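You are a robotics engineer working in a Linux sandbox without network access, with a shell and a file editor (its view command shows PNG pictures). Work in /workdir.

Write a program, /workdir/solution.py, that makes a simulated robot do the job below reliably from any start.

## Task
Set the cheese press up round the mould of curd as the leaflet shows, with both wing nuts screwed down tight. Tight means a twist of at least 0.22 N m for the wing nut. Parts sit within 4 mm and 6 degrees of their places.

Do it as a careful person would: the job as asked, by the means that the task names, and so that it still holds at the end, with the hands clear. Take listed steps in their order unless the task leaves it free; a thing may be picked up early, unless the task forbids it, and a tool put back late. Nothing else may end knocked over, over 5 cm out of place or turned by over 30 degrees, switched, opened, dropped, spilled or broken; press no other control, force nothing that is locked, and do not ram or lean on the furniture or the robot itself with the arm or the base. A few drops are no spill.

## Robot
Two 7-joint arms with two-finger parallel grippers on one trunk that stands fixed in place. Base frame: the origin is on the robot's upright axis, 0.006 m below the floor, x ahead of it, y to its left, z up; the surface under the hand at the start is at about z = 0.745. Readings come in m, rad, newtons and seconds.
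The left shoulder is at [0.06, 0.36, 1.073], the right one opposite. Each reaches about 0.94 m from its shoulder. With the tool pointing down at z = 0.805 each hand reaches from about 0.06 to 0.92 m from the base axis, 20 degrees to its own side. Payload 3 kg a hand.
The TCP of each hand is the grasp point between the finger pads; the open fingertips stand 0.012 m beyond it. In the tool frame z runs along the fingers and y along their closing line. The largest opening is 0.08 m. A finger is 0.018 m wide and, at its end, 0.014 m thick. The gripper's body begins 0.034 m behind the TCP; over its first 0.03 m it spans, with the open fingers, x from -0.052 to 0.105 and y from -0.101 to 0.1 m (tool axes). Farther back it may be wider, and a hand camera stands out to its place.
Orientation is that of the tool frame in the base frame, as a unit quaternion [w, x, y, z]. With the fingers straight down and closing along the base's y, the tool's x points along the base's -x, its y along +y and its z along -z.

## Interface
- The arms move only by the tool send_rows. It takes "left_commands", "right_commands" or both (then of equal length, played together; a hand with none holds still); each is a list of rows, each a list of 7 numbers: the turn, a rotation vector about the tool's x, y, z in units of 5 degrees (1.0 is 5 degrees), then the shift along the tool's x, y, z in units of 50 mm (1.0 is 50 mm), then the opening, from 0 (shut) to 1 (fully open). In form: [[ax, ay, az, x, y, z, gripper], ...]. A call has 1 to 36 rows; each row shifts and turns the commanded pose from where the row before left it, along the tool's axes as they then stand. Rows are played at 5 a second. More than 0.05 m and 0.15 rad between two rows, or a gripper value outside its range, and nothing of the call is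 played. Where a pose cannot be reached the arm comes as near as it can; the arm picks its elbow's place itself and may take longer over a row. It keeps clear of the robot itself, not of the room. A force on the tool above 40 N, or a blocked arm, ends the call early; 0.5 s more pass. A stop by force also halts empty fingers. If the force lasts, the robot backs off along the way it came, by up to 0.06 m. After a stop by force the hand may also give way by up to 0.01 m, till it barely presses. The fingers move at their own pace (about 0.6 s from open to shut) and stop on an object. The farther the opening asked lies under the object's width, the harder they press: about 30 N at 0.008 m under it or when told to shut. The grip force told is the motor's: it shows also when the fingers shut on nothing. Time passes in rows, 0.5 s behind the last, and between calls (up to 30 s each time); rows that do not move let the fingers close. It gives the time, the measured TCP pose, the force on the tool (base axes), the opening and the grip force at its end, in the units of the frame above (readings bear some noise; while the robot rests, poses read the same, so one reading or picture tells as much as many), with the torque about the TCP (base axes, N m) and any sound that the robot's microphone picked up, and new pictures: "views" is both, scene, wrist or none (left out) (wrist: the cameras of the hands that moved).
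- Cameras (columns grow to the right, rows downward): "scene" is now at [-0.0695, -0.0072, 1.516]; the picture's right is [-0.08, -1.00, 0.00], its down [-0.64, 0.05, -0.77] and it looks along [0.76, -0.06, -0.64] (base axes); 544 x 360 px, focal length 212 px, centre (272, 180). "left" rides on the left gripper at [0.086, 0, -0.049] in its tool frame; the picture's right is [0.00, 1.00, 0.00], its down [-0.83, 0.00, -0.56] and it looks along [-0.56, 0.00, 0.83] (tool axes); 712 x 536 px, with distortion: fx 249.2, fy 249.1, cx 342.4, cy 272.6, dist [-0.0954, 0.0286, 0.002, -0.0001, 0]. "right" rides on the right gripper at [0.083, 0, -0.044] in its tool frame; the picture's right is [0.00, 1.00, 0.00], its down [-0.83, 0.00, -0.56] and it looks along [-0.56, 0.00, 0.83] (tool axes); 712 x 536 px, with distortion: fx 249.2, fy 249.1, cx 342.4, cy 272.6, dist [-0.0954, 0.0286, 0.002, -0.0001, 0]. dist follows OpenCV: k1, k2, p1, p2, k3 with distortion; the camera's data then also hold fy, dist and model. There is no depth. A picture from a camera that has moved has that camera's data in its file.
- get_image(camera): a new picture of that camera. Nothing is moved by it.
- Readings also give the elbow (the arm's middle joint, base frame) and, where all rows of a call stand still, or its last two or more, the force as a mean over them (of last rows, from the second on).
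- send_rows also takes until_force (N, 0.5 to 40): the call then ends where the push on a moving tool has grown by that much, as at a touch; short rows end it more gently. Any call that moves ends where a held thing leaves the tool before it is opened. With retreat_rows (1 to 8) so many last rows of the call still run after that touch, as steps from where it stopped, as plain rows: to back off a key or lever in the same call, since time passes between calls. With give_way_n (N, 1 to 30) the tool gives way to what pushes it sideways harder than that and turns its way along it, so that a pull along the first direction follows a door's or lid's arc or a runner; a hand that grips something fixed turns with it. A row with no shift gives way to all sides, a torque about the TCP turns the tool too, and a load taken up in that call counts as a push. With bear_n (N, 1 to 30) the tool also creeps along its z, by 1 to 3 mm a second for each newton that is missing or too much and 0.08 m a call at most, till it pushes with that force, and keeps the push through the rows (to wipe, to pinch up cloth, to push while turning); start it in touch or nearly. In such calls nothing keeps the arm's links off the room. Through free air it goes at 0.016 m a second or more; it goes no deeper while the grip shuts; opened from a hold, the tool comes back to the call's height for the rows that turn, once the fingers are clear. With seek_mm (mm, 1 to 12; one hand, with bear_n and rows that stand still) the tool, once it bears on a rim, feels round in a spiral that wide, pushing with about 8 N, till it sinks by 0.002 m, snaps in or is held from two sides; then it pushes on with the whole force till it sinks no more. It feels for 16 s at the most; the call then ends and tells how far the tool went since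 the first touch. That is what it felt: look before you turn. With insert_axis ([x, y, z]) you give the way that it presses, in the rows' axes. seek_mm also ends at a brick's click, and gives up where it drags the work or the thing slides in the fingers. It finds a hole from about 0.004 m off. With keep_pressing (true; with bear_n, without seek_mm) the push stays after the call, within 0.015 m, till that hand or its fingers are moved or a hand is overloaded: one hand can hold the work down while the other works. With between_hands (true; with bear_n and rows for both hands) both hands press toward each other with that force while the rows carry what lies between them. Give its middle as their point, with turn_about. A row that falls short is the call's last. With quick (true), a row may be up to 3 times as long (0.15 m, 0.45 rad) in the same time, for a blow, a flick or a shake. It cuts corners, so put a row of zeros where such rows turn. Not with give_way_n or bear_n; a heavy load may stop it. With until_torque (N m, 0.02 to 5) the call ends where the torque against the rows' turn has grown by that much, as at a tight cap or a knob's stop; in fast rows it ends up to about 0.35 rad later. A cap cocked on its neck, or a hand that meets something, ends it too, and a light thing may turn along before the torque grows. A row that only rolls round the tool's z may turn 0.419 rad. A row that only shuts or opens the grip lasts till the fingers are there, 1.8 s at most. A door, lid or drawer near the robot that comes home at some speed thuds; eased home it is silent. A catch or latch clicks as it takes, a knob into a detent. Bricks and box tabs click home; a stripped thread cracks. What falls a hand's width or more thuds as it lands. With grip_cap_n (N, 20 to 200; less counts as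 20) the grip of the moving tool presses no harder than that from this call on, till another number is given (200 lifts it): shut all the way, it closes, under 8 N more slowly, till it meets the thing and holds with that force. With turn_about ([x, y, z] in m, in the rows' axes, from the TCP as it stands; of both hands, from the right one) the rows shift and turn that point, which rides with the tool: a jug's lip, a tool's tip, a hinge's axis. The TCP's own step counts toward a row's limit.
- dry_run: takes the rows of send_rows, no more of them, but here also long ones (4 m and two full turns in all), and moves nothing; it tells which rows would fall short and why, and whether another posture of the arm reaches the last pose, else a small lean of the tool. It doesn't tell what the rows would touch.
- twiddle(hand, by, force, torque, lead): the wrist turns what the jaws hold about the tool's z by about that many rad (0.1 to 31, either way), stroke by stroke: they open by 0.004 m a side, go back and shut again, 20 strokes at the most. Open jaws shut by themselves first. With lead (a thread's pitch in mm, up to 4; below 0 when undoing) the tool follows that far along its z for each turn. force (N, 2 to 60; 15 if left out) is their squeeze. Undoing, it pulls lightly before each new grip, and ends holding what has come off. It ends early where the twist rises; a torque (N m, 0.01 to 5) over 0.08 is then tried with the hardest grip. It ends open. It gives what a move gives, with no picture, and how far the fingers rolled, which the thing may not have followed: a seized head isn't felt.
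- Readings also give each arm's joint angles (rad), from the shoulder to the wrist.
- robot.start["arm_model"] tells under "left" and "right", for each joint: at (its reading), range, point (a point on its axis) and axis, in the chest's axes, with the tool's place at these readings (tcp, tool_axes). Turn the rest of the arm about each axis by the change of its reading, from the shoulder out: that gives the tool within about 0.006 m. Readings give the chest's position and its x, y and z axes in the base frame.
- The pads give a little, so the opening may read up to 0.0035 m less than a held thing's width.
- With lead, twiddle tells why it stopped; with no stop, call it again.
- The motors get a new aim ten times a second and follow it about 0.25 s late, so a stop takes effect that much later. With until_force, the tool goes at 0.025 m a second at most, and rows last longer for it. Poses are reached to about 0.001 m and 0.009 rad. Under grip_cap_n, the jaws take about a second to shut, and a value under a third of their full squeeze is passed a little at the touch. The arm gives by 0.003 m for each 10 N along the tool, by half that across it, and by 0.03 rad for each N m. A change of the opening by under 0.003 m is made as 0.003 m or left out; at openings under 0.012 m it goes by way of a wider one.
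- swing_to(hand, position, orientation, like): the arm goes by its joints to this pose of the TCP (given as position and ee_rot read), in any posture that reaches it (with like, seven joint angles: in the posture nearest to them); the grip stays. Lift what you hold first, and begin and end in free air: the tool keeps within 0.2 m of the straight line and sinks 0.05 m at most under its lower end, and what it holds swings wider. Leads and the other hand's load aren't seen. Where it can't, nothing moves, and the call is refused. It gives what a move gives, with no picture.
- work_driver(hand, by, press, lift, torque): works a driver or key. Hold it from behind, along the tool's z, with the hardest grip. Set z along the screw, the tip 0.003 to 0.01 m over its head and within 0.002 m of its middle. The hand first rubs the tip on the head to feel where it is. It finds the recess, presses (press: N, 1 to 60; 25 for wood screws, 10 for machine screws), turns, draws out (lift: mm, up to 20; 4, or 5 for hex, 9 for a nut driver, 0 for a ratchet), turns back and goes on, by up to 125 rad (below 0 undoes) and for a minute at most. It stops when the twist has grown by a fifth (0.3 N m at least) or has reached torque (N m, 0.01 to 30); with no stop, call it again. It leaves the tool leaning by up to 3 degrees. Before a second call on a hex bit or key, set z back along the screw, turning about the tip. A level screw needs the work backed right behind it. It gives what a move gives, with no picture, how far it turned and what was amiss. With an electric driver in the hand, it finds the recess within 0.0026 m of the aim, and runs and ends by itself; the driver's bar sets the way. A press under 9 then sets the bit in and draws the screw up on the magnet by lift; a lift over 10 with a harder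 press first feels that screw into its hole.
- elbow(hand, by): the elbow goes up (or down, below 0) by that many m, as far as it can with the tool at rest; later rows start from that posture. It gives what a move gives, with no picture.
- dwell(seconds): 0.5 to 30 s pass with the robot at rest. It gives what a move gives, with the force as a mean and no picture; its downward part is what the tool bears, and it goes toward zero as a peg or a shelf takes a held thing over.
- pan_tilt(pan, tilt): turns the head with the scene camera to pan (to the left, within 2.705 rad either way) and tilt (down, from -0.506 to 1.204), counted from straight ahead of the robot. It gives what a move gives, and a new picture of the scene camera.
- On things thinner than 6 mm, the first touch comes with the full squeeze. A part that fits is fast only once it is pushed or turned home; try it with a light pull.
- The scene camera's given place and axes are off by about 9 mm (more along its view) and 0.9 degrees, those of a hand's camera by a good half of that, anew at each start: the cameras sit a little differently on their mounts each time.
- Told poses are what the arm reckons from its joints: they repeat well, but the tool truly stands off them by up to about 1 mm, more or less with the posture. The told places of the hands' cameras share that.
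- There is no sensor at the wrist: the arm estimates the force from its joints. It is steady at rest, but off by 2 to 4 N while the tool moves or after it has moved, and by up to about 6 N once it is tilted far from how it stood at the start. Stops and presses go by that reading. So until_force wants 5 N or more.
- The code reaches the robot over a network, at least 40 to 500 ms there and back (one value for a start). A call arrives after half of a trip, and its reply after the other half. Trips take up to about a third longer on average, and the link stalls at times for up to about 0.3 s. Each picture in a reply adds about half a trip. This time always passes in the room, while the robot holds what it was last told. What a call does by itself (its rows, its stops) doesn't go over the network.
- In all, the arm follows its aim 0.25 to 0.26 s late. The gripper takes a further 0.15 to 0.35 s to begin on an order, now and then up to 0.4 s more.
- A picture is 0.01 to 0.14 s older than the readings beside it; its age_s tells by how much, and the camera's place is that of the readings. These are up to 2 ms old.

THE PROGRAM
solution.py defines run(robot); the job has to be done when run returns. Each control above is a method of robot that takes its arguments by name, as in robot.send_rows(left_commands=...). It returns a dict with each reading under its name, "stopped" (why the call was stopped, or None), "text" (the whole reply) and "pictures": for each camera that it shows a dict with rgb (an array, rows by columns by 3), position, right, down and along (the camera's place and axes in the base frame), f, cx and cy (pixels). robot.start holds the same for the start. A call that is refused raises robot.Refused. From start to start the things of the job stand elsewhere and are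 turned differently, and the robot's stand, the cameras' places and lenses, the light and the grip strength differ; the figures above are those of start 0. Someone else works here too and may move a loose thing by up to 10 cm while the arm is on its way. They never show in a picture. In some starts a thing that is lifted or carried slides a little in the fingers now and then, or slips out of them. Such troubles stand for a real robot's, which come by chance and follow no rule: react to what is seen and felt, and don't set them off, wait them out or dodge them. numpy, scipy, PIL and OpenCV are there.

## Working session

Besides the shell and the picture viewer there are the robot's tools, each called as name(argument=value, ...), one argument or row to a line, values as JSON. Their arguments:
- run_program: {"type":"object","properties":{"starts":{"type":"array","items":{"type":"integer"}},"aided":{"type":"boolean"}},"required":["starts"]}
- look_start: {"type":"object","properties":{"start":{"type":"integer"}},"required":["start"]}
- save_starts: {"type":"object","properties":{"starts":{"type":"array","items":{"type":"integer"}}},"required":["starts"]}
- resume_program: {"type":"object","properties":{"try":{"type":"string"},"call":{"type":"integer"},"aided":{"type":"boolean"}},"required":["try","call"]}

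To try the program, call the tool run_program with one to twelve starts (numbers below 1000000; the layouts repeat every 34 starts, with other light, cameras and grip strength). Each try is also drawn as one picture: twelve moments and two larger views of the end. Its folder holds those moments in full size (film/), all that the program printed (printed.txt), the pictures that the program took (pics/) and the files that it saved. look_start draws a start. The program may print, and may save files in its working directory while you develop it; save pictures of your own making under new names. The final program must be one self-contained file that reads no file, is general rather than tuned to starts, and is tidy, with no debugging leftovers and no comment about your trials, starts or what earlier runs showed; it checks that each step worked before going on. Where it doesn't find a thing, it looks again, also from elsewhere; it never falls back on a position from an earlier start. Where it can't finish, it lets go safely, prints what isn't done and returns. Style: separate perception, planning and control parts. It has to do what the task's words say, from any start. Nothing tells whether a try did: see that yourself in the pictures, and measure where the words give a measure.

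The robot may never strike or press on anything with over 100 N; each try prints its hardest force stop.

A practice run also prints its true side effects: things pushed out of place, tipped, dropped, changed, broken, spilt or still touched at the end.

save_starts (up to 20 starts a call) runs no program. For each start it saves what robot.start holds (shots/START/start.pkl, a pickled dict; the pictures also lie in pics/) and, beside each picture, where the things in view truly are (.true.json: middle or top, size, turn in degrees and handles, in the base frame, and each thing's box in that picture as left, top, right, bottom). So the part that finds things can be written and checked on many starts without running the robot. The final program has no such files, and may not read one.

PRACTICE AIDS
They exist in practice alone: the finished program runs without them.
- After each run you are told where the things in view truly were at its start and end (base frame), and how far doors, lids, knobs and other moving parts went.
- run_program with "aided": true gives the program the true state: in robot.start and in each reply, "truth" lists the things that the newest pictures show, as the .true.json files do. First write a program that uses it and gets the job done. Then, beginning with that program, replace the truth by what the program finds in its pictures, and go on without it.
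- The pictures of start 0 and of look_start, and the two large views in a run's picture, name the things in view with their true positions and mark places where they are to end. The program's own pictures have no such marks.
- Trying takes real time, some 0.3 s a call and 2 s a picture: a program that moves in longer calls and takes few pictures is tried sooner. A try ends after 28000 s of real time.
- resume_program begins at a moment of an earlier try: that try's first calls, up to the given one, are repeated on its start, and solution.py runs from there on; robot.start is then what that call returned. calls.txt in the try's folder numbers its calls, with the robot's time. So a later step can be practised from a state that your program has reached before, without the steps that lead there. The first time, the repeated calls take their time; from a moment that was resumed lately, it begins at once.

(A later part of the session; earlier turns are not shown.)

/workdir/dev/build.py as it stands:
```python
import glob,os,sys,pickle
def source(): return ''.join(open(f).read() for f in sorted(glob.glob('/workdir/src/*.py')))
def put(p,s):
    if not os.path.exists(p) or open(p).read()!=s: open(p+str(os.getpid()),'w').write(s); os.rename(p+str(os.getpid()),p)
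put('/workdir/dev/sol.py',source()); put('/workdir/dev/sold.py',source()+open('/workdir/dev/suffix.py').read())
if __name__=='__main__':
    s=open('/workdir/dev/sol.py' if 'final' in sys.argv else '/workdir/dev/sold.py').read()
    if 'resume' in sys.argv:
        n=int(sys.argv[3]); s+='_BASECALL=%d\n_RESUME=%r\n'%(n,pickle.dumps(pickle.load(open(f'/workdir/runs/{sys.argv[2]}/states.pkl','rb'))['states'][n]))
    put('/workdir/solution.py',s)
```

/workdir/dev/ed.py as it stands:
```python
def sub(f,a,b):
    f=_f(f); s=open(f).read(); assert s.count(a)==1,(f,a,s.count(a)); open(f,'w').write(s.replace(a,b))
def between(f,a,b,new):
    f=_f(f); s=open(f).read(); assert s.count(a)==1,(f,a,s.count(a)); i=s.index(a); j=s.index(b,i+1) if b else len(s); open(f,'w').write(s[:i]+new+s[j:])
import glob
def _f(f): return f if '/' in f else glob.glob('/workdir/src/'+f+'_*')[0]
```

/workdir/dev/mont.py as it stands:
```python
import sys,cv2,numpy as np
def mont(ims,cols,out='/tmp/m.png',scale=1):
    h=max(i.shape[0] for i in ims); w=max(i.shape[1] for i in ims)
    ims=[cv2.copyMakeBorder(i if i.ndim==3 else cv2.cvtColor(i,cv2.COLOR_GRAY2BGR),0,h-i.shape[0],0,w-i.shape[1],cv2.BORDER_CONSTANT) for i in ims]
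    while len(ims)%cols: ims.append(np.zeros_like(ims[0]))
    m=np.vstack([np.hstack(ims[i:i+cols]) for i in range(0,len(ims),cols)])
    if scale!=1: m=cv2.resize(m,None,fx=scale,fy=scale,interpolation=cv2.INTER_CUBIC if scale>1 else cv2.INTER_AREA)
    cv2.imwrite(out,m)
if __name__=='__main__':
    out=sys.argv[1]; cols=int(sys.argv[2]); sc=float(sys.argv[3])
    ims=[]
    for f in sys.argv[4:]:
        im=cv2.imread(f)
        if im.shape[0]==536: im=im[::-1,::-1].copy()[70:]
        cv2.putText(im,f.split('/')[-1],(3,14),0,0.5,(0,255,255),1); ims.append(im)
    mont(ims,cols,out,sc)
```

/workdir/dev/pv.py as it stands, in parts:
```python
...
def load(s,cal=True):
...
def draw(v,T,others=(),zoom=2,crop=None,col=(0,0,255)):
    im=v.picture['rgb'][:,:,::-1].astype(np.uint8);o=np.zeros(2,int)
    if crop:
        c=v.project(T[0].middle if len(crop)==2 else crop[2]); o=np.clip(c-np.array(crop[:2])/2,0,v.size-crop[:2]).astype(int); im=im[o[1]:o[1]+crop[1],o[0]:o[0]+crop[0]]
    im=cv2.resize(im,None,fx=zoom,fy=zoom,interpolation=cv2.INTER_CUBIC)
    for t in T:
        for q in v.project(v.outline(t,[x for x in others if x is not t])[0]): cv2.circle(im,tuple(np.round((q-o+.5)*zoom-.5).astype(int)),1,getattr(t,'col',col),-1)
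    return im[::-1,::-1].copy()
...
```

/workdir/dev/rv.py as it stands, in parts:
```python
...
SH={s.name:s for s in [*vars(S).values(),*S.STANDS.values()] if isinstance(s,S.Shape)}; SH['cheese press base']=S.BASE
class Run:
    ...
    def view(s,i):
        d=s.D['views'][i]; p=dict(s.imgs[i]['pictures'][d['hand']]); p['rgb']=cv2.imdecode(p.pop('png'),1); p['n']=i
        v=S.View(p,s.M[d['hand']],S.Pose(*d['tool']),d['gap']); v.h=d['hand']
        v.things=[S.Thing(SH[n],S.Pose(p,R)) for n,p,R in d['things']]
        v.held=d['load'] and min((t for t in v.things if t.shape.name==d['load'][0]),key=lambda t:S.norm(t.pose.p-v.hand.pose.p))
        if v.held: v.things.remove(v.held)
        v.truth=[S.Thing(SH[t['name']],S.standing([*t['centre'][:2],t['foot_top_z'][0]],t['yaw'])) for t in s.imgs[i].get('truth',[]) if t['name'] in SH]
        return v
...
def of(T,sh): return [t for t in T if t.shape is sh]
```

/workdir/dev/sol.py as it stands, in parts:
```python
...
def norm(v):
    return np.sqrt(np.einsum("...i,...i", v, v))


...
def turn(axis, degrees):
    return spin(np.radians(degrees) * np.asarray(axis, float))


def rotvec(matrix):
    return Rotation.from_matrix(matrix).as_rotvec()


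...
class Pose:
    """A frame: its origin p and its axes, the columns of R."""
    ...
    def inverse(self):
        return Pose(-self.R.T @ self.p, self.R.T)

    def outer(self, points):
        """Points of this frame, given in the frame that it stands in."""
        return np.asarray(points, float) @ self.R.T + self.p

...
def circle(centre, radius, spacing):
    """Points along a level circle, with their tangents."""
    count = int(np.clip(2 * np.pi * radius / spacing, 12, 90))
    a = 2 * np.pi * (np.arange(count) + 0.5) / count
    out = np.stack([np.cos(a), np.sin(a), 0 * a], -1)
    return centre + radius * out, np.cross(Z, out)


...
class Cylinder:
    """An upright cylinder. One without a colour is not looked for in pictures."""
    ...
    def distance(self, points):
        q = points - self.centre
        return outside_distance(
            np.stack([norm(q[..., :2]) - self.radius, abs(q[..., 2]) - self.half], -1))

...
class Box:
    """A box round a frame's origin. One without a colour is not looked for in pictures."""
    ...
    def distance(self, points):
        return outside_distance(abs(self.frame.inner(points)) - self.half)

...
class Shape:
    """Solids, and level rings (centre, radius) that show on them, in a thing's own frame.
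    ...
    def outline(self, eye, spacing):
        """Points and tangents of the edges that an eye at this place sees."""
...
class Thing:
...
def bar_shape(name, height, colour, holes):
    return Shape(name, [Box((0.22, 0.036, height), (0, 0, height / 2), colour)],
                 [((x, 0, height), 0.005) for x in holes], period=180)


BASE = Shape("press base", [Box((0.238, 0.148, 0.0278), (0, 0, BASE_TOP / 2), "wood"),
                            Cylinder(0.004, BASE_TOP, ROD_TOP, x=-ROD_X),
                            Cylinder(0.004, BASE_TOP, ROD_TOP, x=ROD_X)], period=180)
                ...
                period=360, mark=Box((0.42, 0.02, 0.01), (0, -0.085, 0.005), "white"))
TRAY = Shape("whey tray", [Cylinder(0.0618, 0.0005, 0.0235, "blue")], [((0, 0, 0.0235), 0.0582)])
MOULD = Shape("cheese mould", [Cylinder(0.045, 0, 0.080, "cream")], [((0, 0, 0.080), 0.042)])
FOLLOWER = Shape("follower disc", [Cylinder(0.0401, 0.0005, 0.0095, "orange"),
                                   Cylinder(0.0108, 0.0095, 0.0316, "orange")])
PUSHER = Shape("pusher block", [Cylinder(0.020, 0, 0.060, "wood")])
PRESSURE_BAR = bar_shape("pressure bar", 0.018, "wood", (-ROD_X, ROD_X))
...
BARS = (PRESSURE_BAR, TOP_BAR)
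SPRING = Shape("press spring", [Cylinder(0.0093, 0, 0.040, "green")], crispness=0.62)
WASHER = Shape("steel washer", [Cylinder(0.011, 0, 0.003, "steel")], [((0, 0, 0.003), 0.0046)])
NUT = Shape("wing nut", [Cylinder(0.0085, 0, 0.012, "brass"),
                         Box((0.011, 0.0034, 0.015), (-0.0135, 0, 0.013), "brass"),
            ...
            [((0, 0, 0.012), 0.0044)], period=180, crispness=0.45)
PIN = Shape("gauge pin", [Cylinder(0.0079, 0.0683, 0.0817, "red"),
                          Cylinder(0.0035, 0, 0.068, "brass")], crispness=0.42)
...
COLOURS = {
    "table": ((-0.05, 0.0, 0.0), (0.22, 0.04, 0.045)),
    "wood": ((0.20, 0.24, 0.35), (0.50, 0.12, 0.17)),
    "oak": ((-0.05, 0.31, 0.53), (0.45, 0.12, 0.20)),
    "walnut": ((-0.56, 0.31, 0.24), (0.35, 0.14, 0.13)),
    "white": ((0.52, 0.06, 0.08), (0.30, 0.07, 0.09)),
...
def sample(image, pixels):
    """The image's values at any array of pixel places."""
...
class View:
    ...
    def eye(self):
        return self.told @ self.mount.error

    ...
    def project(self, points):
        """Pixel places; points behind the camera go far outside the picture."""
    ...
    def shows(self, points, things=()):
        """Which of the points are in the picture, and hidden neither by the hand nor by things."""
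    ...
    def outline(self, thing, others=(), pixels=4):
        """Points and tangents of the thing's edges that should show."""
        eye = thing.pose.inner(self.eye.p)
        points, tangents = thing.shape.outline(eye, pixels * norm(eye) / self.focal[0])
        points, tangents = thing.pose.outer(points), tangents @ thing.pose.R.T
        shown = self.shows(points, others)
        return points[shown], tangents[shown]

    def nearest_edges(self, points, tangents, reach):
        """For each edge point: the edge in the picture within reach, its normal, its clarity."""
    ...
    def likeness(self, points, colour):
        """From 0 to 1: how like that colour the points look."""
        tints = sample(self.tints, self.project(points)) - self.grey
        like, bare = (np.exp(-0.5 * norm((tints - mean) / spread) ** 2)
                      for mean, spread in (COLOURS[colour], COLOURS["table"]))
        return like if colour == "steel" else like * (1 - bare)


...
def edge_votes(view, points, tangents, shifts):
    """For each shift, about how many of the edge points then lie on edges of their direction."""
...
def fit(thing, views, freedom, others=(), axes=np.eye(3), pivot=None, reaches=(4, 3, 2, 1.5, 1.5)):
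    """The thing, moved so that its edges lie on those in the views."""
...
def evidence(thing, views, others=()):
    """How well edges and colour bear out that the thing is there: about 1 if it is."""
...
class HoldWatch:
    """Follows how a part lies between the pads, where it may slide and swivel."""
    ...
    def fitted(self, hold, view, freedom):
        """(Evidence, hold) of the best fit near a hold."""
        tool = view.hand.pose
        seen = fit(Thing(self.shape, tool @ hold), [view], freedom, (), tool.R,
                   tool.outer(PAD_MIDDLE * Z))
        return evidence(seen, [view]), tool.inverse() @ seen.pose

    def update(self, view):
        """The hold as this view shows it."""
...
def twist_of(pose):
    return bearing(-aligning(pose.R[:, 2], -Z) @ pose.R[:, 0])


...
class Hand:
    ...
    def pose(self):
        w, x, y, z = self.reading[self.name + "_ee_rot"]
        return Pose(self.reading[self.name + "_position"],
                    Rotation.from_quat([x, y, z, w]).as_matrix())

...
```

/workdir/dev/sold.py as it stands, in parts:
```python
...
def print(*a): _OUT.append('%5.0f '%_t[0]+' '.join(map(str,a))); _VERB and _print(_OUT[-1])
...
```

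View /tmp/m.png

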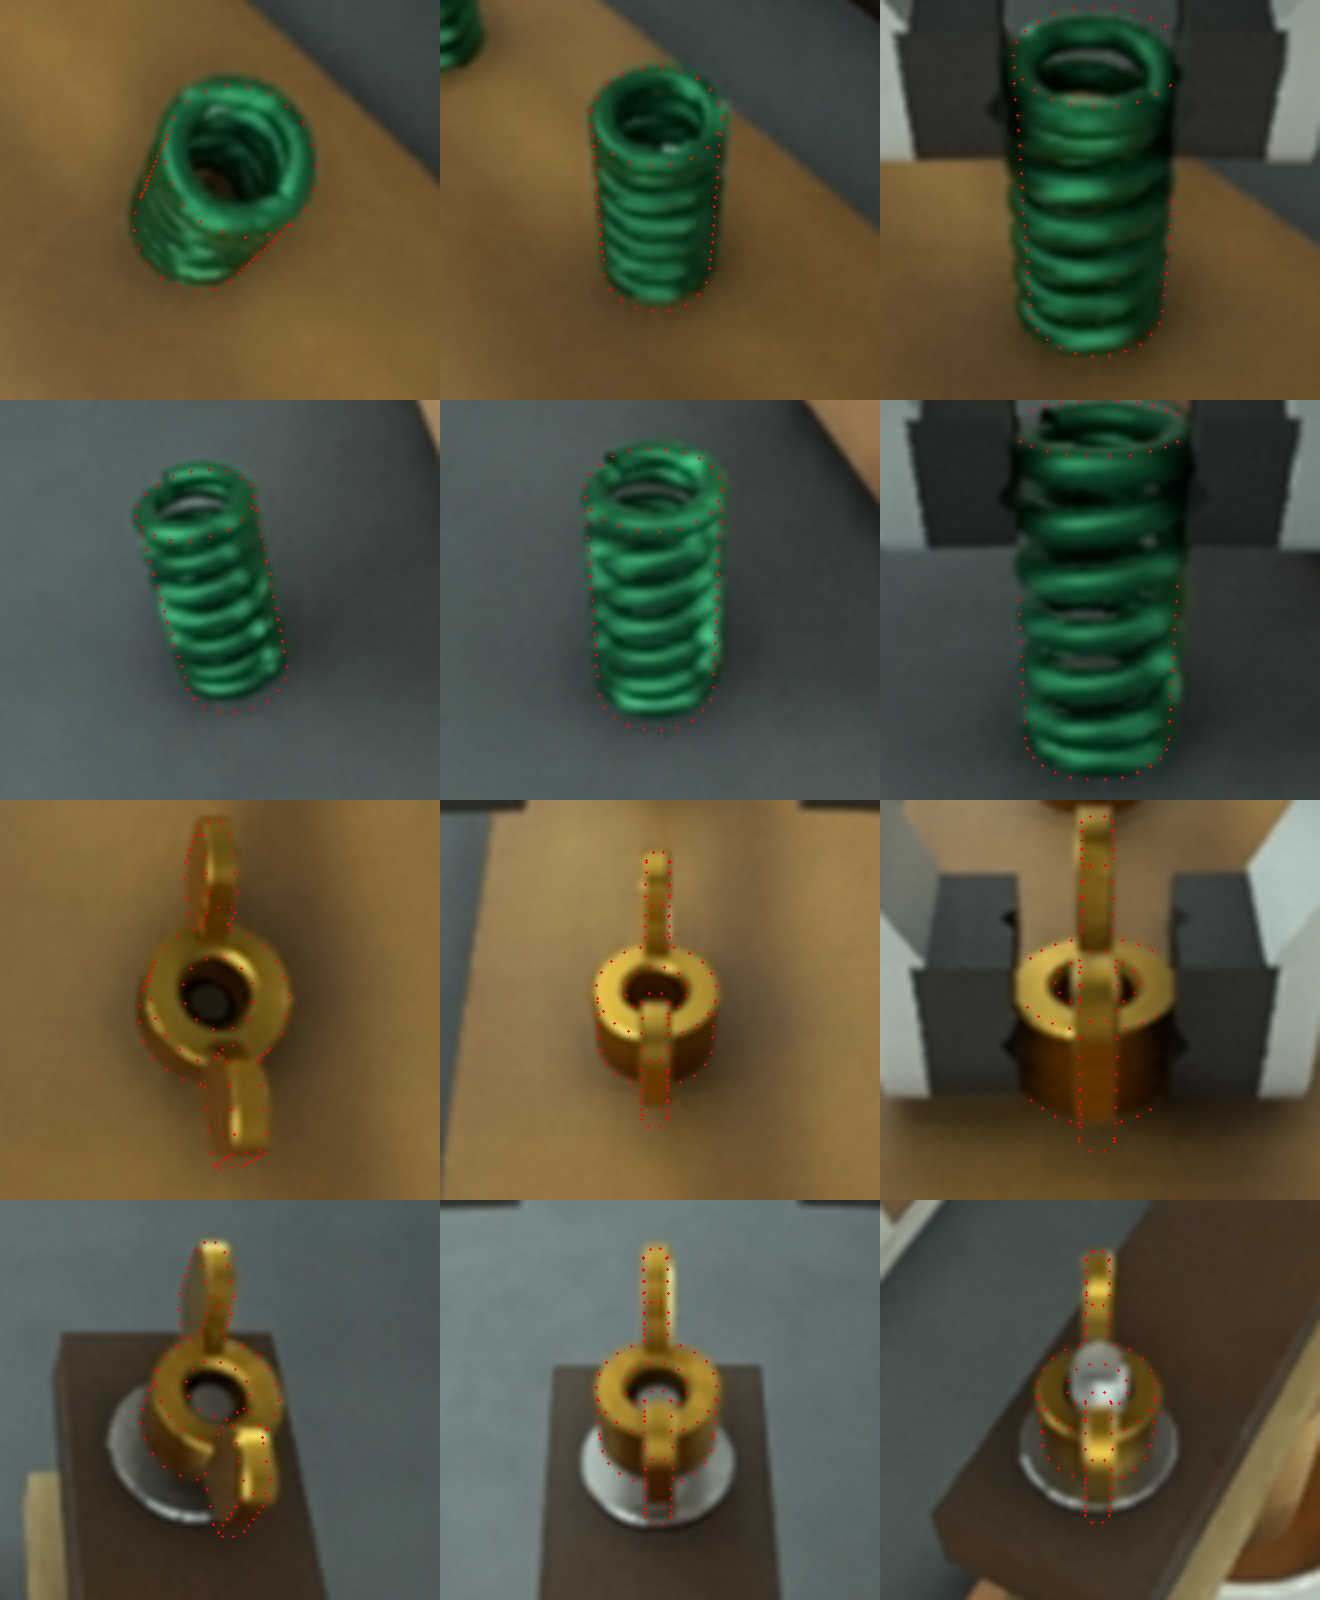

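```bash
cd /workdir/dev && cat > dims.py <<'E'
from rv import *
import re
C,B,Sh=S.Cylinder,S.Box,S.Shape
F={
'washer':(S.WASHER,[12,0.3,3,4.5],lambda r,l,h,i:Sh('x',[C(r,l,h,'steel')],[((0,0,h),i)])),
'spring':(S.SPRING,[9.8,3,38,6.3],lambda r,l,h,i:Sh('x',[C(r,l,h,'green')],[((0,0,h),i)])),
'nut':(S.NUT,[9,0,12,4.4,13.5,11,3.6,14,13],lambda r,l,h,i,x,a,b,z,c:Sh('x',[C(r,l,h,'brass'),B((a,b,c),(x,0,z),'brass'),B((a,b,c),(-x,0,z),'brass')],[((0,0,h),i)],period=180)),
'pin':(S.PIN,[7.9,68.3,81.7,3.5,0],lambda r,l,h,s,f:Sh('x',[C(r,l,h,'red'),C(s,f,l,'brass')])),
'pusher':(S.PUSHER,[20,0,60],lambda r,l,h:Sh('x',[C(r,l,h,'wood')])),
'follower':(S.FOLLOWER,[40.1,.5,9.5,10.8,31.6],lambda r,l,h,k,t:Sh('x',[C(r,l,h,'orange'),C(k,h,t,'orange')])),
'mould':(S.MOULD,[45,0,80,42],lambda r,l,h,i:Sh('x',[C(r,l,h,'cream')],[((0,0,h),i)])),
'tray':(S.TRAY,[61.8,0.5,23.5,58.2],lambda r,l,h,i:Sh('x',[C(r,l,h,'blue')],[((0,0,h),i)])),
'pbar':(S.PRESSURE_BAR,[220,36,0,18,5],lambda a,b,l,h,i:Sh('x',[B((a,b,h-l),(0,0,(h+l)/2),'wood')],[((x,0,h),i) for x in (-.088,.088)],period=180)),
'tbar':(S.TOP_BAR,[220,36,0,16,5,4.5],lambda a,b,l,h,i,j:Sh('x',[B((a,b,h-l),(0,0,(h+l)/2),'wood')],[((x,0,h),i if x else j) for x in (-.088,0,.088)],period=180)),
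}
RUNS=[Run(r) for r in sys.argv[1].split(',')]
for name in sys.argv[2:]:
    sh,p,mk=F[name]; G=[]
    for R in RUNS:
        ii=[int(m) for m in re.findall(r'measure %s \[(\d+)\]'%sh.name,open(R.dir+'/log.txt').read())]; n=0
        for i in ii:
            if i+1 in ii and i+2 not in ii and n<3:
                V=[R.view(i),R.view(i+1)]; v=V[1]
                t=min(of(v.things,sh),key=lambda t:t.distance(v.hand.pose.p)); o=[x for x in v.things if x is not t]
                if S.norm(V[0].eye.p-v.eye.p)<.12: G.append((t,V,o)); n+=1
    def score(p,refit):
        s=mk(*(np.array(p)/1000)); tot=0;dz=[]
        for t,V,o in G:
            x=S.Thing(s,getattr(t,'f',t.pose))
            if refit: x=S.fit(x,V,S.ON_ITS_SUPPORT,o,reaches=(3,2,1.5) if refit>1 else (1.5,))
            if refit>1: t.f=x.pose; dz.append(1000*(S.fit(x,V,S.UPRIGHT,o).pose.p[2]-x.pose.p[2]))
            for v in V:
                pts,tg=v.outline(x,o,2); f,n,c=v.nearest_edges(pts,tg,2.5); g=((f-v.project(pts))*n).sum(1); tot+=np.mean(c*np.exp(-g*g/2/.6**2))
        if refit>1: print('  dz',np.round(dz,1))
        return tot/len(G)/2
    p=np.array(p,float); print(name,len(G),'%.3f'%score(p,2))
    for step in (.6,.3,.15):
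        best=score(p,1)
        for k in range(len(p)):
            for d in (step,-step):
                for _ in range(4):
                    q=p.copy(); q[k]+=d; s=score(q,1)
                    if s>best+.0005: best,p=s,q
                    else: break
    print(name,p,'%.3f'%score(p,2),flush=True)
E
A=015_start0,015_start2,015_start4,015_start5
(timeout 560 python dims.py $A washer spring nut tbar > /tmp/o1 2>&1 & timeout 560 python dims.py $A,013_start3,013_start1 pusher follower mould tray pbar; wait; cat /tmp/o1)
```

```text
  dz [-1.2 -0.1 -0.1 -1.2  0.2 -0.4]
pusher 6 0.726
  dz [-0.3  0.8  0.8 -0.3  1.1  0.5]
pusher [20.   0.  59.1] 0.746
  dz [-0.7  0.   0.7 -0.6 -0.2 -0.2]
follower 6 0.591
  dz [-0.7  0.1  0.8 -0.5 -0.1 -0.2]
follower [40.1  0.5  9.5 10.8 30.4] 0.615
  dz [-0.7 -0.5  0.5 -1.1 -0.3 -0.6]
mould 6 0.560
  dz [-0.4  0.3  0.7 -0.6  0.5 -0.2]
mould [45.   1.2 79.4 41.4] 0.671
  dz [-0.   0.4  0.7 -0.3 -0.   0.3  0.1]
tray 7 0.634
  dz [ 0.1  0.3  0.7 -0.4 -0.   0.2  0.1]
tray [61.95  1.4  23.5  58.05] 0.675
  dz [-0.7  0.1 -0.2  0.1  0.2 -0.8 -1.  -1.  -0.2 -1.   0.5 -0.9]
pbar 12 0.727
  dz [-0.3  0.5  0.1  0.5  0.5 -0.3 -0.7 -0.6  0.1 -0.6  0.8 -0.5]
pbar [219.7   35.7    0.3   17.85   5.  ] 0.757
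  dz [-1.1 -1.4 -1. ]
washer 3 0.599
  dz [-0.3 -0.4 -0.1]
washer [11.85  2.55  2.7   4.65] 0.860
  dz [ 1.1  1.4 -3.5 -0.2  1.1  0.7]
spring 6 0.520
  dz [ 0.   0.1 -1.6 -1.5 -0.2 -0.5]
spring [ 9.95  2.4  38.9   6.3 ] 0.645
  dz [-1.5 -0.4 -1.2]
nut 3 0.542
  dz [-0.3  0.4 -0.4]
nut [ 8.85  0.45 10.8   4.85 13.8  11.    3.6  14.15 12.4 ] 0.631
  dz [-0.7 -0.9 -0.4  0. ]
tbar 4 0.690
  dz [-0.3 -0.6  0.1  0.5]
tbar [219.55  35.55   0.    15.85   5.     4.5 ] 0.733
```

```bash
cd /workdir/dev && python - <<'E'
from ed import *
sub('b','[Box((0.22, 0.036, height), (0, 0, height / 2), colour)],\n                 [((x, 0, height), 0.005) for x in holes]','[Box((0.2196, 0.0356, height - 0.0004), (0, 0, height / 2), colour)],\n                 [((x, 0, height), 0.005 if x else 0.0045) for x in holes]')
sub('b','Cylinder(0.0618, 0.0005, 0.0235, "blue")], [((0, 0, 0.0235), 0.0582)]','Cylinder(0.0619, 0.001, 0.0235, "blue")], [((0, 0, 0.0235), 0.0581)]')
sub('b','Cylinder(0.045, 0, 0.080, "cream")], [((0, 0, 0.080), 0.042)]','Cylinder(0.045, 0.001, 0.0795, "cream")], [((0, 0, 0.0795), 0.0414)]')
sub('b','0.0095, 0.0316','0.0095, 0.0308')
sub('b','Cylinder(0.020, 0, 0.060, "wood")','Cylinder(0.020, 0, 0.0594, "wood")')
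sub('b','[Cylinder(0.0093, 0, 0.040, "green")], crispness=0.62','[Cylinder(0.0099, 0.0022, 0.0387, "green")],\n               [((0, 0, 0.0387), 0.0063)], crispness=0.66')
sub('b','[Cylinder(0.011, 0, 0.003, "steel")], [((0, 0, 0.003), 0.0046)]','[Cylinder(0.0119, 0.0023, 0.0027, "steel")],\n               [((0, 0, 0.0027), 0.0046)]')
between('b','NUT = Shape','PIN = Shape','''NUT = Shape("wing nut", [Cylinder(0.0088, 0.0004, 0.0108, "brass"),
                         Box((0.011, 0.0036, 0.0124), (-0.0138, 0, 0.0142), "brass"),
                         Box((0.011, 0.0036, 0.0124), (0.0138, 0, 0.0142), "brass")],
            [((0, 0, 0.0108), 0.0048)], period=180, crispness=0.5)
''')
E
python - <<'E'
from rv import *
import re
ims=[]
for r,ii in (('015_start0',(50,51,58,59,70,71,96,97,132,133,172,173,182,183)),('015_start2',(55,56,62,63,80,81)),('015_start4',(51,52)),('015_start5',(50,51))):
  R=Run(r); b0=of(R.view(14).things,S.BASE)[0]
  for i in ii:
    v=R.view(i); v.load=v.held; t=S.Thing(S.IRONWORK,b0.pose); o=[x for x in v.things if x.shape is not S.BASE]
    tips=[t.pose.outer((x,0,.243)) for x in (-.088,.088)]
    if v.held.shape not in S.BARS: tips=[min(tips,key=lambda p:S.norm(p-R.view(i+(i+1 in ii)).hand.pose.p))]
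    for p in tips:
        im=draw(v,[t],o,zoom=3,crop=(64,80,p)); cv2.putText(im,f'{r[-1]}:{i}',(2,14),0,.5,(0,255,255)); ims.append(im)
mont(ims,8)
E
```

```text
(no output)
```

View /tmp/m.png

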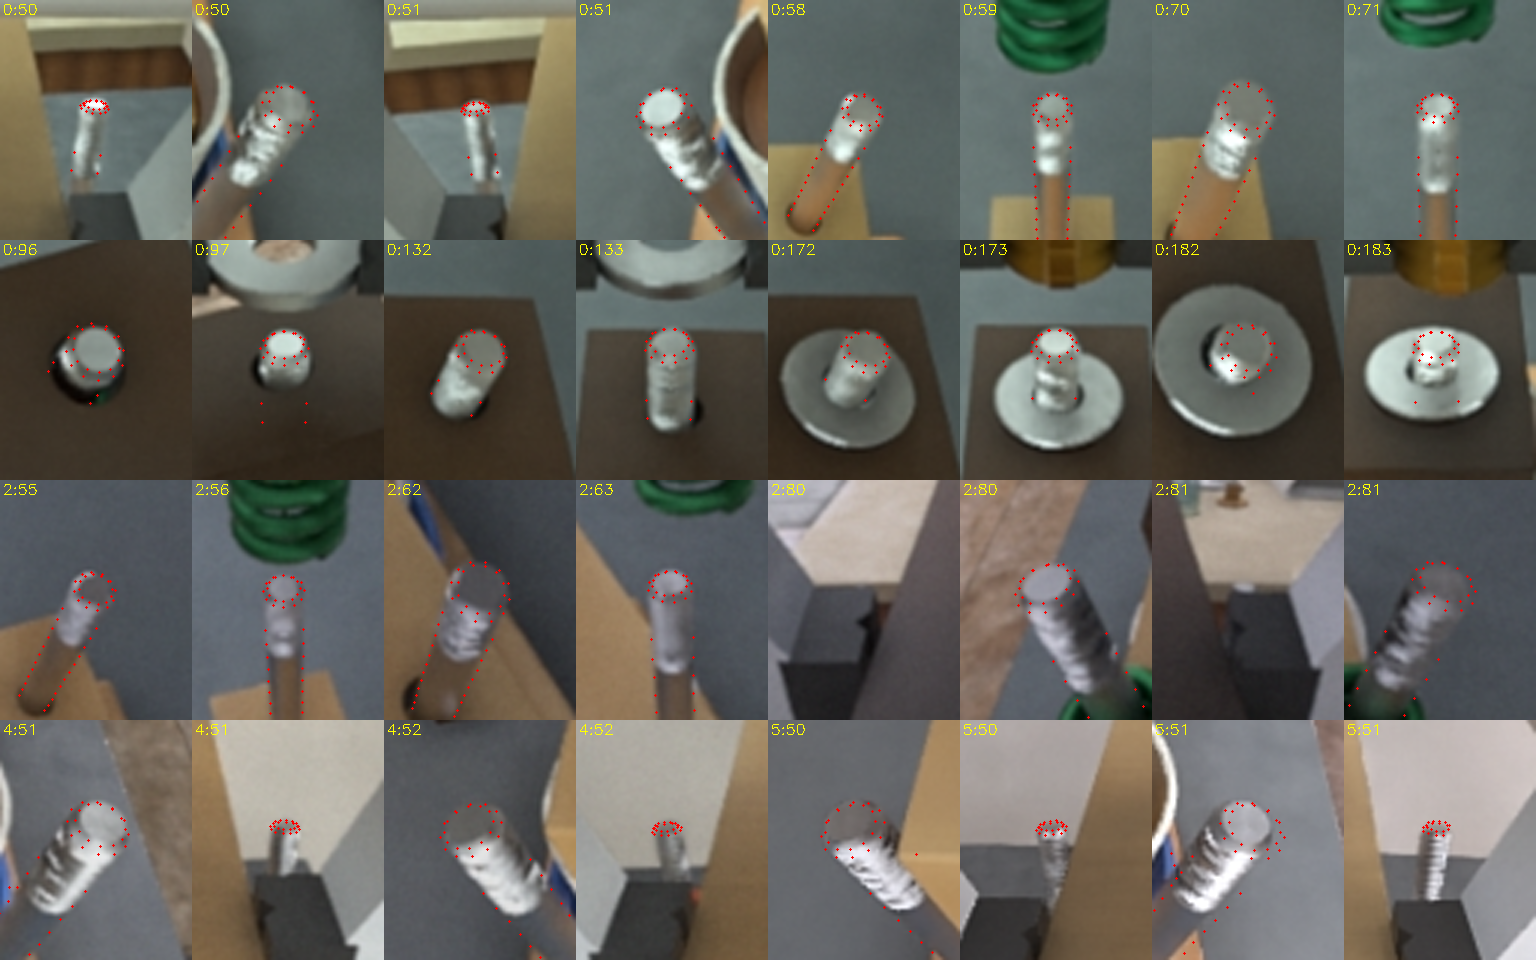

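```bash
cd /workdir/dev && cat > rodtest.py <<'E'
from rv import *
import re
C=S.Cylinder; RT=S.ROD_TOP; BT=S.BASE_TOP
TH=S.Shape('t',[C(.0038,RT-.014,RT-.0008,'steel',x=x) for x in (-.088,.088)],[((x,0,RT),.0031) for x in (-.088,.088)],period=180)
W=S.Shape('w',[S.BASE.solids[0],*TH.solids,*[C(r,BT,t,'steel',x=x) for x in (-.088,.088) for r,t in ((.004,RT-.024),(.008,BT+.0015))]],[*TH.rings,((0,0,.036),.0675)],period=180)
for r in sys.argv[1:]:
  R=Run(r); b0=of(R.view(14).things,S.BASE)[0]
  for m in re.findall(r'hold \[(\d+)\].*\n.*(?:measure rods|SETBACK the rods)',open(R.dir+'/log.txt').read()):
    i=int(m); v=R.view(i); V=[R.view(j) for j in range(i-1-(v.held.shape in S.BARS),i+1)]
    V=[x for x in V if x.held]
    for x in V: x.load=x.held
    tr=of(v.truth,S.BASE)
    o=[x for x in v.things if x.shape is not S.BASE]
    w=S.fit(S.Thing(W,b0.pose),V,S.ON_ITS_SUPPORT,o)
    t=S.fit(S.Thing(TH,w.pose),V,(.0004,.0004,.0002,0,0,.1),o,reaches=(2,1.5,1.5))
    x=0 if v.held.shape in (*S.BARS,S.TRAY) else min((-.088,.088),key=lambda x:S.norm(b0.pose.outer((x,0,0))-v.hand.pose.p))
    f=lambda t:'%s %5.2f'%(1000*(t.pose.outer((x,0,0))-b0.pose.outer((x,0,0)))@S.turn(S.Z,S.twist_of(v.hand.pose)),t.pose.yaw-b0.pose.yaw)
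    print(r[-2:],i,v.h[0],v.held.shape.name[-6:],f(w),'|',f(t),'ev %.2f %.2f'%(S.evidence(w,V,o),S.evidence(t,V,o)))
E
python rodtest.py 015_start0 015_start2 015_start4 015_start5
```

```text
t0 17 r y tray [ 0.38 -0.22  0.  ]  0.41 | [ 0.38 -0.22  0.  ]  0.41 ev 0.87 0.00
t0 52 r re bar [0.32 0.06 0.  ] -0.12 | [ 0.3   0.19 -0.03] -0.16 ev 0.78 0.47
t0 59 r spring [ 0.62 -0.11  0.  ] -0.12 | [ 0.46 -0.04 -0.05] -0.11 ev 0.88 0.54
t0 71 r spring [0.63 0.03 0.  ] -0.29 | [ 0.53 -0.1  -0.07] -0.30 ev 0.78 0.53
t0 79 r spring [-0.04  0.12  0.  ]  0.02 | [-0.08  0.15 -0.02] -0.00 ev 0.83 0.49
t0 90 r op bar [ 0.22 -0.01  0.  ] -0.07 | [ 0.33 -0.05 -0.07] -0.07 ev 0.81 0.49
t0 97 r washer [-0.14 -0.29  0.  ] -0.10 | [-0.08 -0.13  0.06] -0.08 ev 0.95 0.65
t0 103 r washer [ 0.06 -0.5   0.  ] -0.02 | [ 0.04 -0.37  0.  ] -0.02 ev 0.92 0.56
t0 109 r washer [ 0.12 -0.28  0.  ] -0.04 | [ 0.06 -0.07 -0.01] -0.04 ev 0.95 0.64
t0 121 r washer [ 0.04 -0.31  0.  ] -0.07 | [-0.09 -0.29 -0.1 ] -0.06 ev 0.93 0.73
t0 133 r washer [ 0.28 -0.16  0.  ] -0.07 | [ 0.13 -0.15 -0.11] -0.07 ev 0.95 0.66
t0 139 r washer [ 0.28 -0.18  0.  ] -0.10 | [ 0.15 -0.19 -0.01] -0.10 ev 0.92 0.68
t0 146 r washer [0.38 0.16 0.  ] -0.03 | [0.31 0.13 0.02] -0.04 ev 0.85 0.70
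t0 166 r washer [0.24 0.19 0.  ] -0.07 | [0.19 0.11 0.  ] -0.10 ev 0.93 0.74
t0 173 r ng nut [ 0.61 -0.33  0.  ] -0.11 | [ 0.41 -0.31 -0.05] -0.11 ev 0.98 0.65
t0 183 r ng nut [0.95 0.38 0.  ]  0.40 | [1.03 0.38 0.09]  0.40 ev 0.86 0.29
t0 191 r ng nut [1.07 0.45 0.  ]  0.44 | [ 0.97  0.33 -0.02]  0.45 ev 0.89 0.36
t0 197 r ng nut [1.02 0.4  0.  ]  0.41 | [1.06 0.46 0.04]  0.41 ev 0.90 0.25
t0 205 r ng nut [0.89 0.48 0.  ]  0.40 | [1.07 0.45 0.08]  0.41 ev 0.89 0.36
t0 213 r ng nut [1.08 0.54 0.  ]  0.36 | [1.14 0.51 0.06]  0.37 ev 0.90 0.30
t2 17 l y tray [0.43 0.51 0.  ] -0.19 | [0.43 0.51 0.  ] -0.19 ev 0.84 0.00
t2 49 l re bar [ 0.5  -0.38  0.  ] -0.19 | [ 0.52 -0.3  -0.  ] -0.22 ev 0.77 0.39
t2 56 r spring [0.49 0.01 0.  ]  0.03 | [ 0.25 -0.05 -0.07]  0.03 ev 0.86 0.38
t2 63 r spring [0.35 0.   0.  ] -0.00 | [ 0.26 -0.02 -0.04] -0.01 ev 0.69 0.29
t2 71 l spring [0.15 0.25 0.  ] -0.39 | [-0.07  0.25 -0.02] -0.39 ev 0.69 0.48
t2 82 r op bar [ 0.16 -0.21  0.  ] -0.00 | [ 0.27 -0.08 -0.2 ] -0.01 ev 0.81 0.37
t2 89 r op bar [-0.05 -0.24  0.  ]  0.01 | [ 0.25 -0.25 -0.05] -0.00 ev 0.80 0.37
t2 98 l op bar [-0.45  0.09  0.  ] -0.16 | [-0.03  0.01  0.  ] -0.17 ev 0.59 0.46
t2 107 l op bar [-0.43 -0.15  0.  ] -0.20 | [ 0.04 -0.14 -0.02] -0.24 ev 0.54 0.42
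t2 116 l op bar [-0.07 -0.36  0.  ] -0.19 | [ 0.03 -0.42 -0.03] -0.20 ev 0.64 0.31
t4 17 l y tray [ 0.53 -0.14  0.  ] -0.49 | [ 0.53 -0.14  0.  ] -0.49 ev 0.76 0.00
t4 53 l re bar [-0.25 -0.12  0.  ] -0.05 | [ 0.16 -0.21  0.06] -0.07 ev 0.73 0.28
t4 62 l re bar [-0.19 -0.14  0.  ] -0.07 | [ 0.25 -0.24  0.01] -0.09 ev 0.72 0.31
t4 71 l re bar [-0.17 -0.13  0.  ]  0.02 | [ 0.35 -0.27 -0.01] -0.01 ev 0.74 0.35
t5 17 l y tray [1.32 0.03 0.  ] -0.83 | [1.32 0.03 0.  ] -0.83 ev 0.85 0.00
t5 52 l re bar [0.33 0.46 0.  ] -0.02 | [ 0.75  0.63 -0.26] -0.06 ev 0.73 0.29
t5 61 l re bar [0.59 0.56 0.  ] -0.06 | [ 0.84  0.8  -0.18] -0.10 ev 0.72 0.26
t5 70 l re bar [0.42 0.43 0.  ] -0.06 | [ 0.81  0.69 -0.18] -0.10 ev 0.73 0.32
t5 79 l re bar [0.39 0.4  0.  ] -0.01 | [ 0.53  0.35 -0.12]  0.00 ev 0.72 0.25
```

```bash
cd /workdir/dev && python - <<'E'
from rv import *
ims=[]
for r,ii in (('015_start0',(83,84,87,89)),('015_start2',(74,76,79,81))):
  R=Run(r)
  for i in ii:
    v=R.view(i); t=v.held or of(v.things,S.TOP_BAR)[0]; o=[x for x in v.things if x is not t]; t=S.fit(t,[v],S.ON_ITS_SUPPORT,o)
    core=t.pose.outer(t.shape.core); sh=v.shows(core,o); p,g=v.outline(t,o)
    print(i,(S.sample(v.tints,v.project(core[sh]))-v.grey).mean(0),'%.2f %.2f %.2f'%(v.likeness(core[sh],'walnut').mean(),S.edge_votes(v,p,g,np.zeros((1,3)))[0]/len(p),S.evidence(t,[v],o)))
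    ims.append(draw(v,[t],o,zoom=1,crop=(400,400)))
mont(ims,4)
E
cat > holdtest.py <<'E'
from rv import *
import re
for r in sys.argv[1].split(','):
  R=Run(r); L=open(R.dir+'/log.txt').read()
  for m in re.finditer(r'shut 0\.0\d+ .*\n.*hold \[(\d+)\]',L):
    i=int(m.group(1)); v=R.view(i)
    if i+1>=R.n or not R.view(i+1).held: continue
    sh=R.view(i+1).held.shape
    if not any(k in sh.name for k in sys.argv[2:]): continue
    V=[R.view(i-2),R.view(i-1)]; t=min(of(V[1].things,sh),key=lambda t:t.distance(v.hand.pose.p)); o=[x for x in V[1].things if x is not t]
    t2=S.fit(t,V,S.ABOUT_LEVEL,o); h=v.hand.pose.inverse()@t2.pose; old=S.Pose(*R.D['views'][i+1]['load'][1:]); h=S.Pose([h.p[0],old.p[1],h.p[2]],old.R)
    w=S.HoldWatch(sh,h,v); print(r[-2:],i,sh.name[-6:],'dz %.1f dx %.1f ev %.2f'%(1000*(t2.pose.p[2]-t.pose.p[2]),1000*(w.hold.p[0]-h.p[0]),S.evidence(S.Thing(sh,v.hand.pose@w.hold),[v])),end=' ')
    j=i+1
    while j<min(R.n,i+7) and R.view(j).held:
        u=R.view(j); h=w.hold; e0=S.evidence(S.Thing(sh,u.hand.pose@h),[u]); e1,f=w.fitted(h,u,(0.002,0,0.002,0,4,0))
        try: w.update(u)
        except Exception as e: print(e)
        print('| %.2f>%.2f %.0f %.0f %.0f°%s'%(e0,e1,*(1000*(f.outer(sh.middle)-h.outer(sh.middle))[::2]),np.degrees(S.rotvec(f.R@h.R.T))[1],'' if w.hold is h else ' UPD'),end=' '); j+=1
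    print()
E
python holdtest.py 015_start0,015_start2 spring washer nut follower pusher mould tray
```

```text
83 [-0.48  0.19  0.12] 0.18 0.84 0.66
84 [-0.46  0.19  0.12] 0.16 0.83 0.57
87 [-0.17  0.15  0.1 ] 0.17 0.70 0.51
89 [-0.23  0.16  0.11] 0.19 0.79 0.64
74 [-0.12  0.2   0.1 ] 0.19 0.70 0.58
76 [-0.36  0.19  0.1 ] 0.15 0.78 0.52
79 [-0.13  0.16  0.07] 0.15 0.63 0.41
81 [-0.25  0.18  0.09] 0.19 0.75 0.62
t0 15 y tray dz 0.1 dx -0.5 ev 0.86 | 0.80>0.86 0 0 -0° | 0.44>0.63 0 1 -1° UPD | 0.62>0.91 0 -1 -0° UPD 
t0 22  mould dz -0.4 dx -1.6 ev 0.79 | 0.63>0.63 -0 -0 -0° | 0.68>0.76 1 0 1° UPD | 0.85>0.85 -0 -0 -0° 
t0 29 r disc dz -0.4 dx 0.2 ev 0.96 | 0.99>1.02 -0 1 0° | 0.98>1.06 -1 -1 -0° | 1.03>1.01 3 -2 1° 
t0 36  block dz -0.6 dx -0.2 ev 0.80 | 0.60>0.72 0 -1 0° | 0.53>0.66 -0 -1 1° UPD | 0.68>0.72 0 0 -0° 
t0 57 spring dz 0.1 dx 0.2 ev 1.01 | 1.08>1.12 -1 0 1° | 1.04>1.05 1 -1 -1° | 1.04>1.07 0 -1 -1° | 1.00>1.08 -0 -0 1° | 1.01>1.09 0 -1 0° | 1.04>1.07 0 -1 0° 
t0 69 spring dz 0.2 dx 0.3 ev 0.85 | 0.89>0.90 0 -0 1° | 0.91>0.98 1 -0 4° | 0.84>0.88 0 -0 0° | 0.61>0.66 1 -1 3° UPD 
t0 77 spring dz -0.3 dx -0.5 ev 0.76 | 0.80>0.92 2 -2 4° | 0.88>1.05 2 -1 4° | 0.91>1.05 2 -1 4° 
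t0 95 washer dz -0.3 dx -0.3 ev 0.93 | 0.61>0.76 -0 -1 0° UPD | 0.79>0.85 -0 1 1° | 0.75>0.78 0 0 1° | 0.71>0.77 -0 0 1° | 0.71>0.79 -0 1 1° | 0.76>0.78 -0 0 1° 
t0 131 washer dz -0.3 dx -0.7 ev 1.06 | 0.75>1.00 -1 -0 0° UPD | 0.91>1.04 0 1 -0° | 0.80>0.95 0 1 0° | 0.85>1.03 0 1 1° UPD | 0.97>1.03 0 -1 0° | 0.99>1.04 0 -1 -0° 
t0 144 washer dz -0.1 dx -0.4 ev 1.09 | 1.06>1.13 -0 1 1° | 1.07>1.12 -1 1 1° | 0.03>0.02 -0 -0 -2° UPD 
t0 164 washer dz 0.1 dx 1.4 ev 0.82 | 1.01>1.11 -1 2 0° | 1.04>1.07 -2 1 0° | 0.95>0.93 -1 1 -0° 
t0 171 ng nut dz -0.1 dx 0.1 ev 0.81 | 0.85>0.91 1 -1 2° | 0.84>0.87 1 -1 2° | 0.91>0.91 1 -1 2° 
t0 181 ng nut dz -0.1 dx -0.3 ev 0.91 | 0.86>0.87 1 -1 1° | 0.79>0.80 1 -1 1° 
t0 189 ng nut dz 0.3 dx 0.9 ev 0.81 | 0.89>0.96 0 -1 2° | 0.80>0.88 -0 -0 1° | 0.85>0.91 -1 1 -3° | 0.82>0.85 -0 -0 0° | 0.90>0.97 -1 1 -3° | 0.68>0.85 0 -1 2° UPD 
t0 203 ng nut dz -0.0 dx -0.1 ev 0.97 | 0.89>0.96 0 -1 2° | 0.71>0.78 -0 -1 2° 
t0 211 ng nut dz -0.2 dx -0.9 ev 0.87 | 0.61>0.64 -1 0 1° | 0.67>0.67 -1 0 -1° 
t2 15 y tray dz 0.3 dx -1.2 ev 0.98 | 0.92>0.94 -0 0 -0° | 0.96>0.97 -0 -0 0° | 0.94>0.98 -0 -0 -0° 
t2 22  mould dz 0.2 dx -1.0 ev 0.87 | 0.76>0.80 -0 1 -0° | 0.77>0.82 -0 1 -0° | 0.81>0.87 -0 1 0° 
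t2 29 r disc dz 0.1 dx 0.0 ev 0.39 | 0.37>0.37 -0 -0 -1° | 0.42>0.44 0 -1 -1° | 0.42>0.43 0 -1 -1° 
t2 36  block dz 0.3 dx -0.4 ev 0.91 | 0.63>0.66 -0 -0 1° | 0.68>0.71 -0 -0 1° | 0.84>0.88 -0 -0 1° 
t2 54 spring dz -0.3 dx 0.1 ev 1.02 | 0.99>1.13 -1 0 2° | 0.90>0.99 -1 -1 -1° UPD | 1.06>1.08 1 0 3° 
t2 61 spring dz 0.1 dx -0.1 ev 0.91 | 0.98>1.04 0 -1 3° | 0.93>0.94 -0 -0 0° 
t2 69 spring dz -0.1 dx -0.9 ev 0.78 | 0.86>0.93 -3 2 2° | 0.93>0.95 2 -1 1° | 0.89>0.90 1 -1 -1° 
```

View /tmp/m.png

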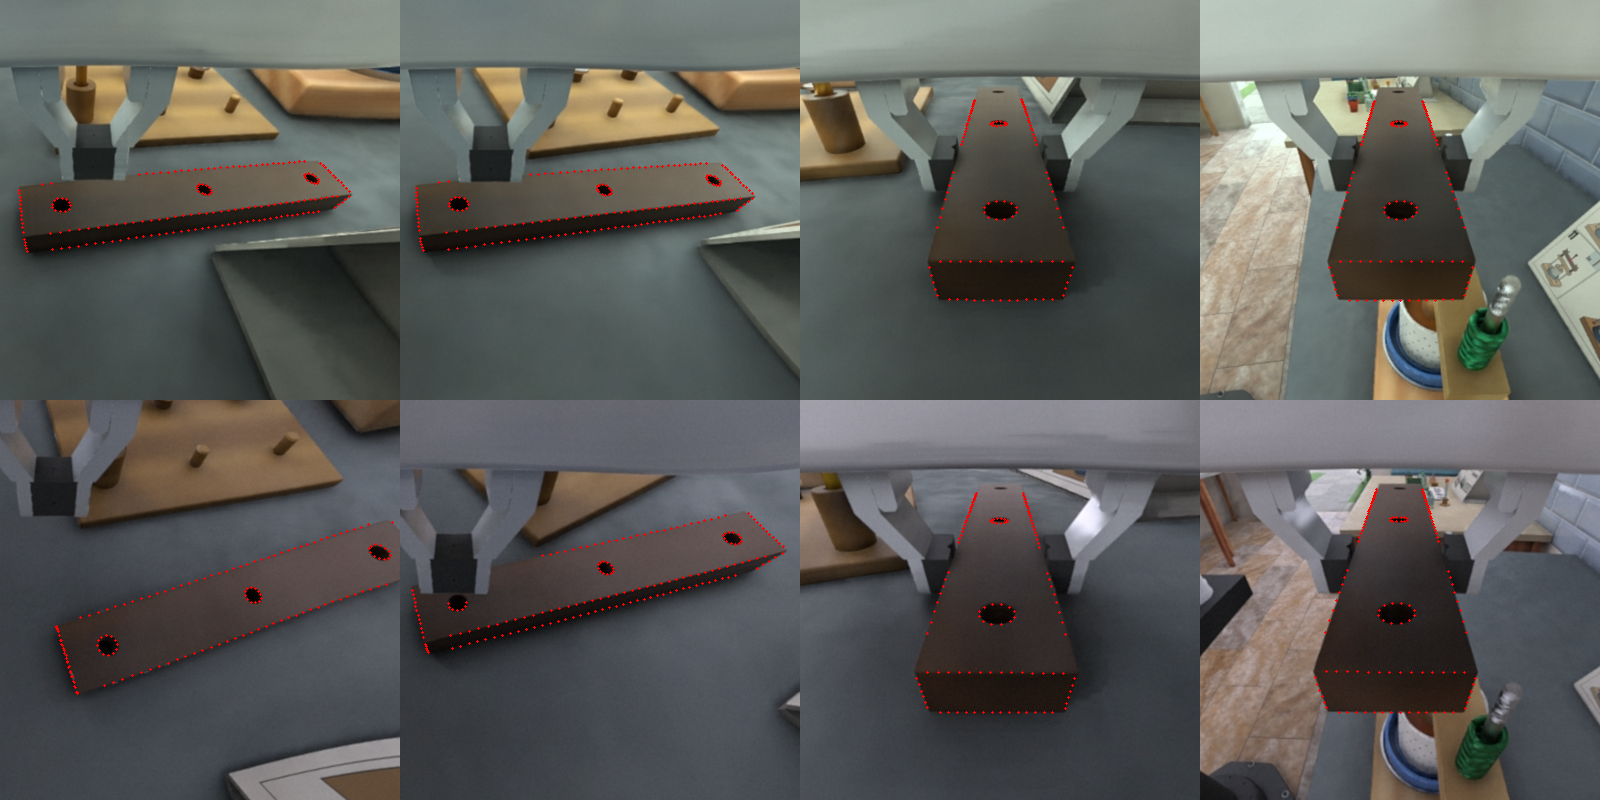

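```bash
cd /workdir/dev && cat > tints.py <<'E'
from rv import *
import os
D=pickle.load(open('tints.pkl','rb')) if os.path.exists('tints.pkl') else {}
for r in sys.argv[1:]:
  R=Run(r); out=[]
  for i in range(R.n):
    v=R.view(i); T=[t for t,x in zip(v.truth,[x for x in R.imgs[i].get('truth',[]) if x['name'] in SH]) if x['tilt']<3 and t.shape is not S.LEAFLET]
    for t in T:
        core=t.pose.outer(t.shape.core); sh=v.shows(core,[x for x in T if x is not t]); d=S.norm(v.eye.p-t.middle)
        if sh.mean()>.4 and d<min(.55,22*t.shape.extent): out.append((t.shape.name,t.shape.mark.colour,i,d,S.sample(v.tints,v.project(core[sh]))-v.grey))
  D[r]=out
pickle.dump(D,open('tints.pkl','wb'))
ims=[]
for c in S.COLOURS:
    im=np.full((400,400,3),255,np.uint8); X=[(k,x) for k,r in enumerate(D) for x in D[r] if x[1]==c]
    if not X: continue
    sc=130 if c in('orange','green','brass','red') else 260
    m,s=np.array(S.COLOURS[c][0]),np.array(S.COLOURS[c][1]); o=np.array([200,200])-sc*m[1:]*[1,-1]*.7; P=lambda t:tuple((o+sc*np.array([t[1],-t[2]])).astype(int))
    for g in np.arange(-2,2,.25): cv2.line(im,P((0,g,-3)),P((0,g,3)),(220,)*3 if g else (0,0,0)); cv2.line(im,P((0,-3,g)),P((0,3,g)),(220,)*3 if g else (0,0,0))
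    for k,x in X: cv2.circle(im,P(np.median(x[4],0)),2,[int(q) for q in np.random.default_rng(k).integers(0,230,3)],-1)
    b=[np.median(x[4][:,0]) for k,x in X]; cv2.putText(im,c+' b %.2f %.2f %.2f'%tuple(np.percentile(b,[2,50,98])),(3,15),0,.55,(0,0,0))
    cv2.circle(im,P(m),5,(0,0,255),2); ims.append(im)
mont(ims,4)
E
python tints.py 015_start0 015_start2 015_start4 015_start5 013_start1 013_start3
```

```text
(no output)
```

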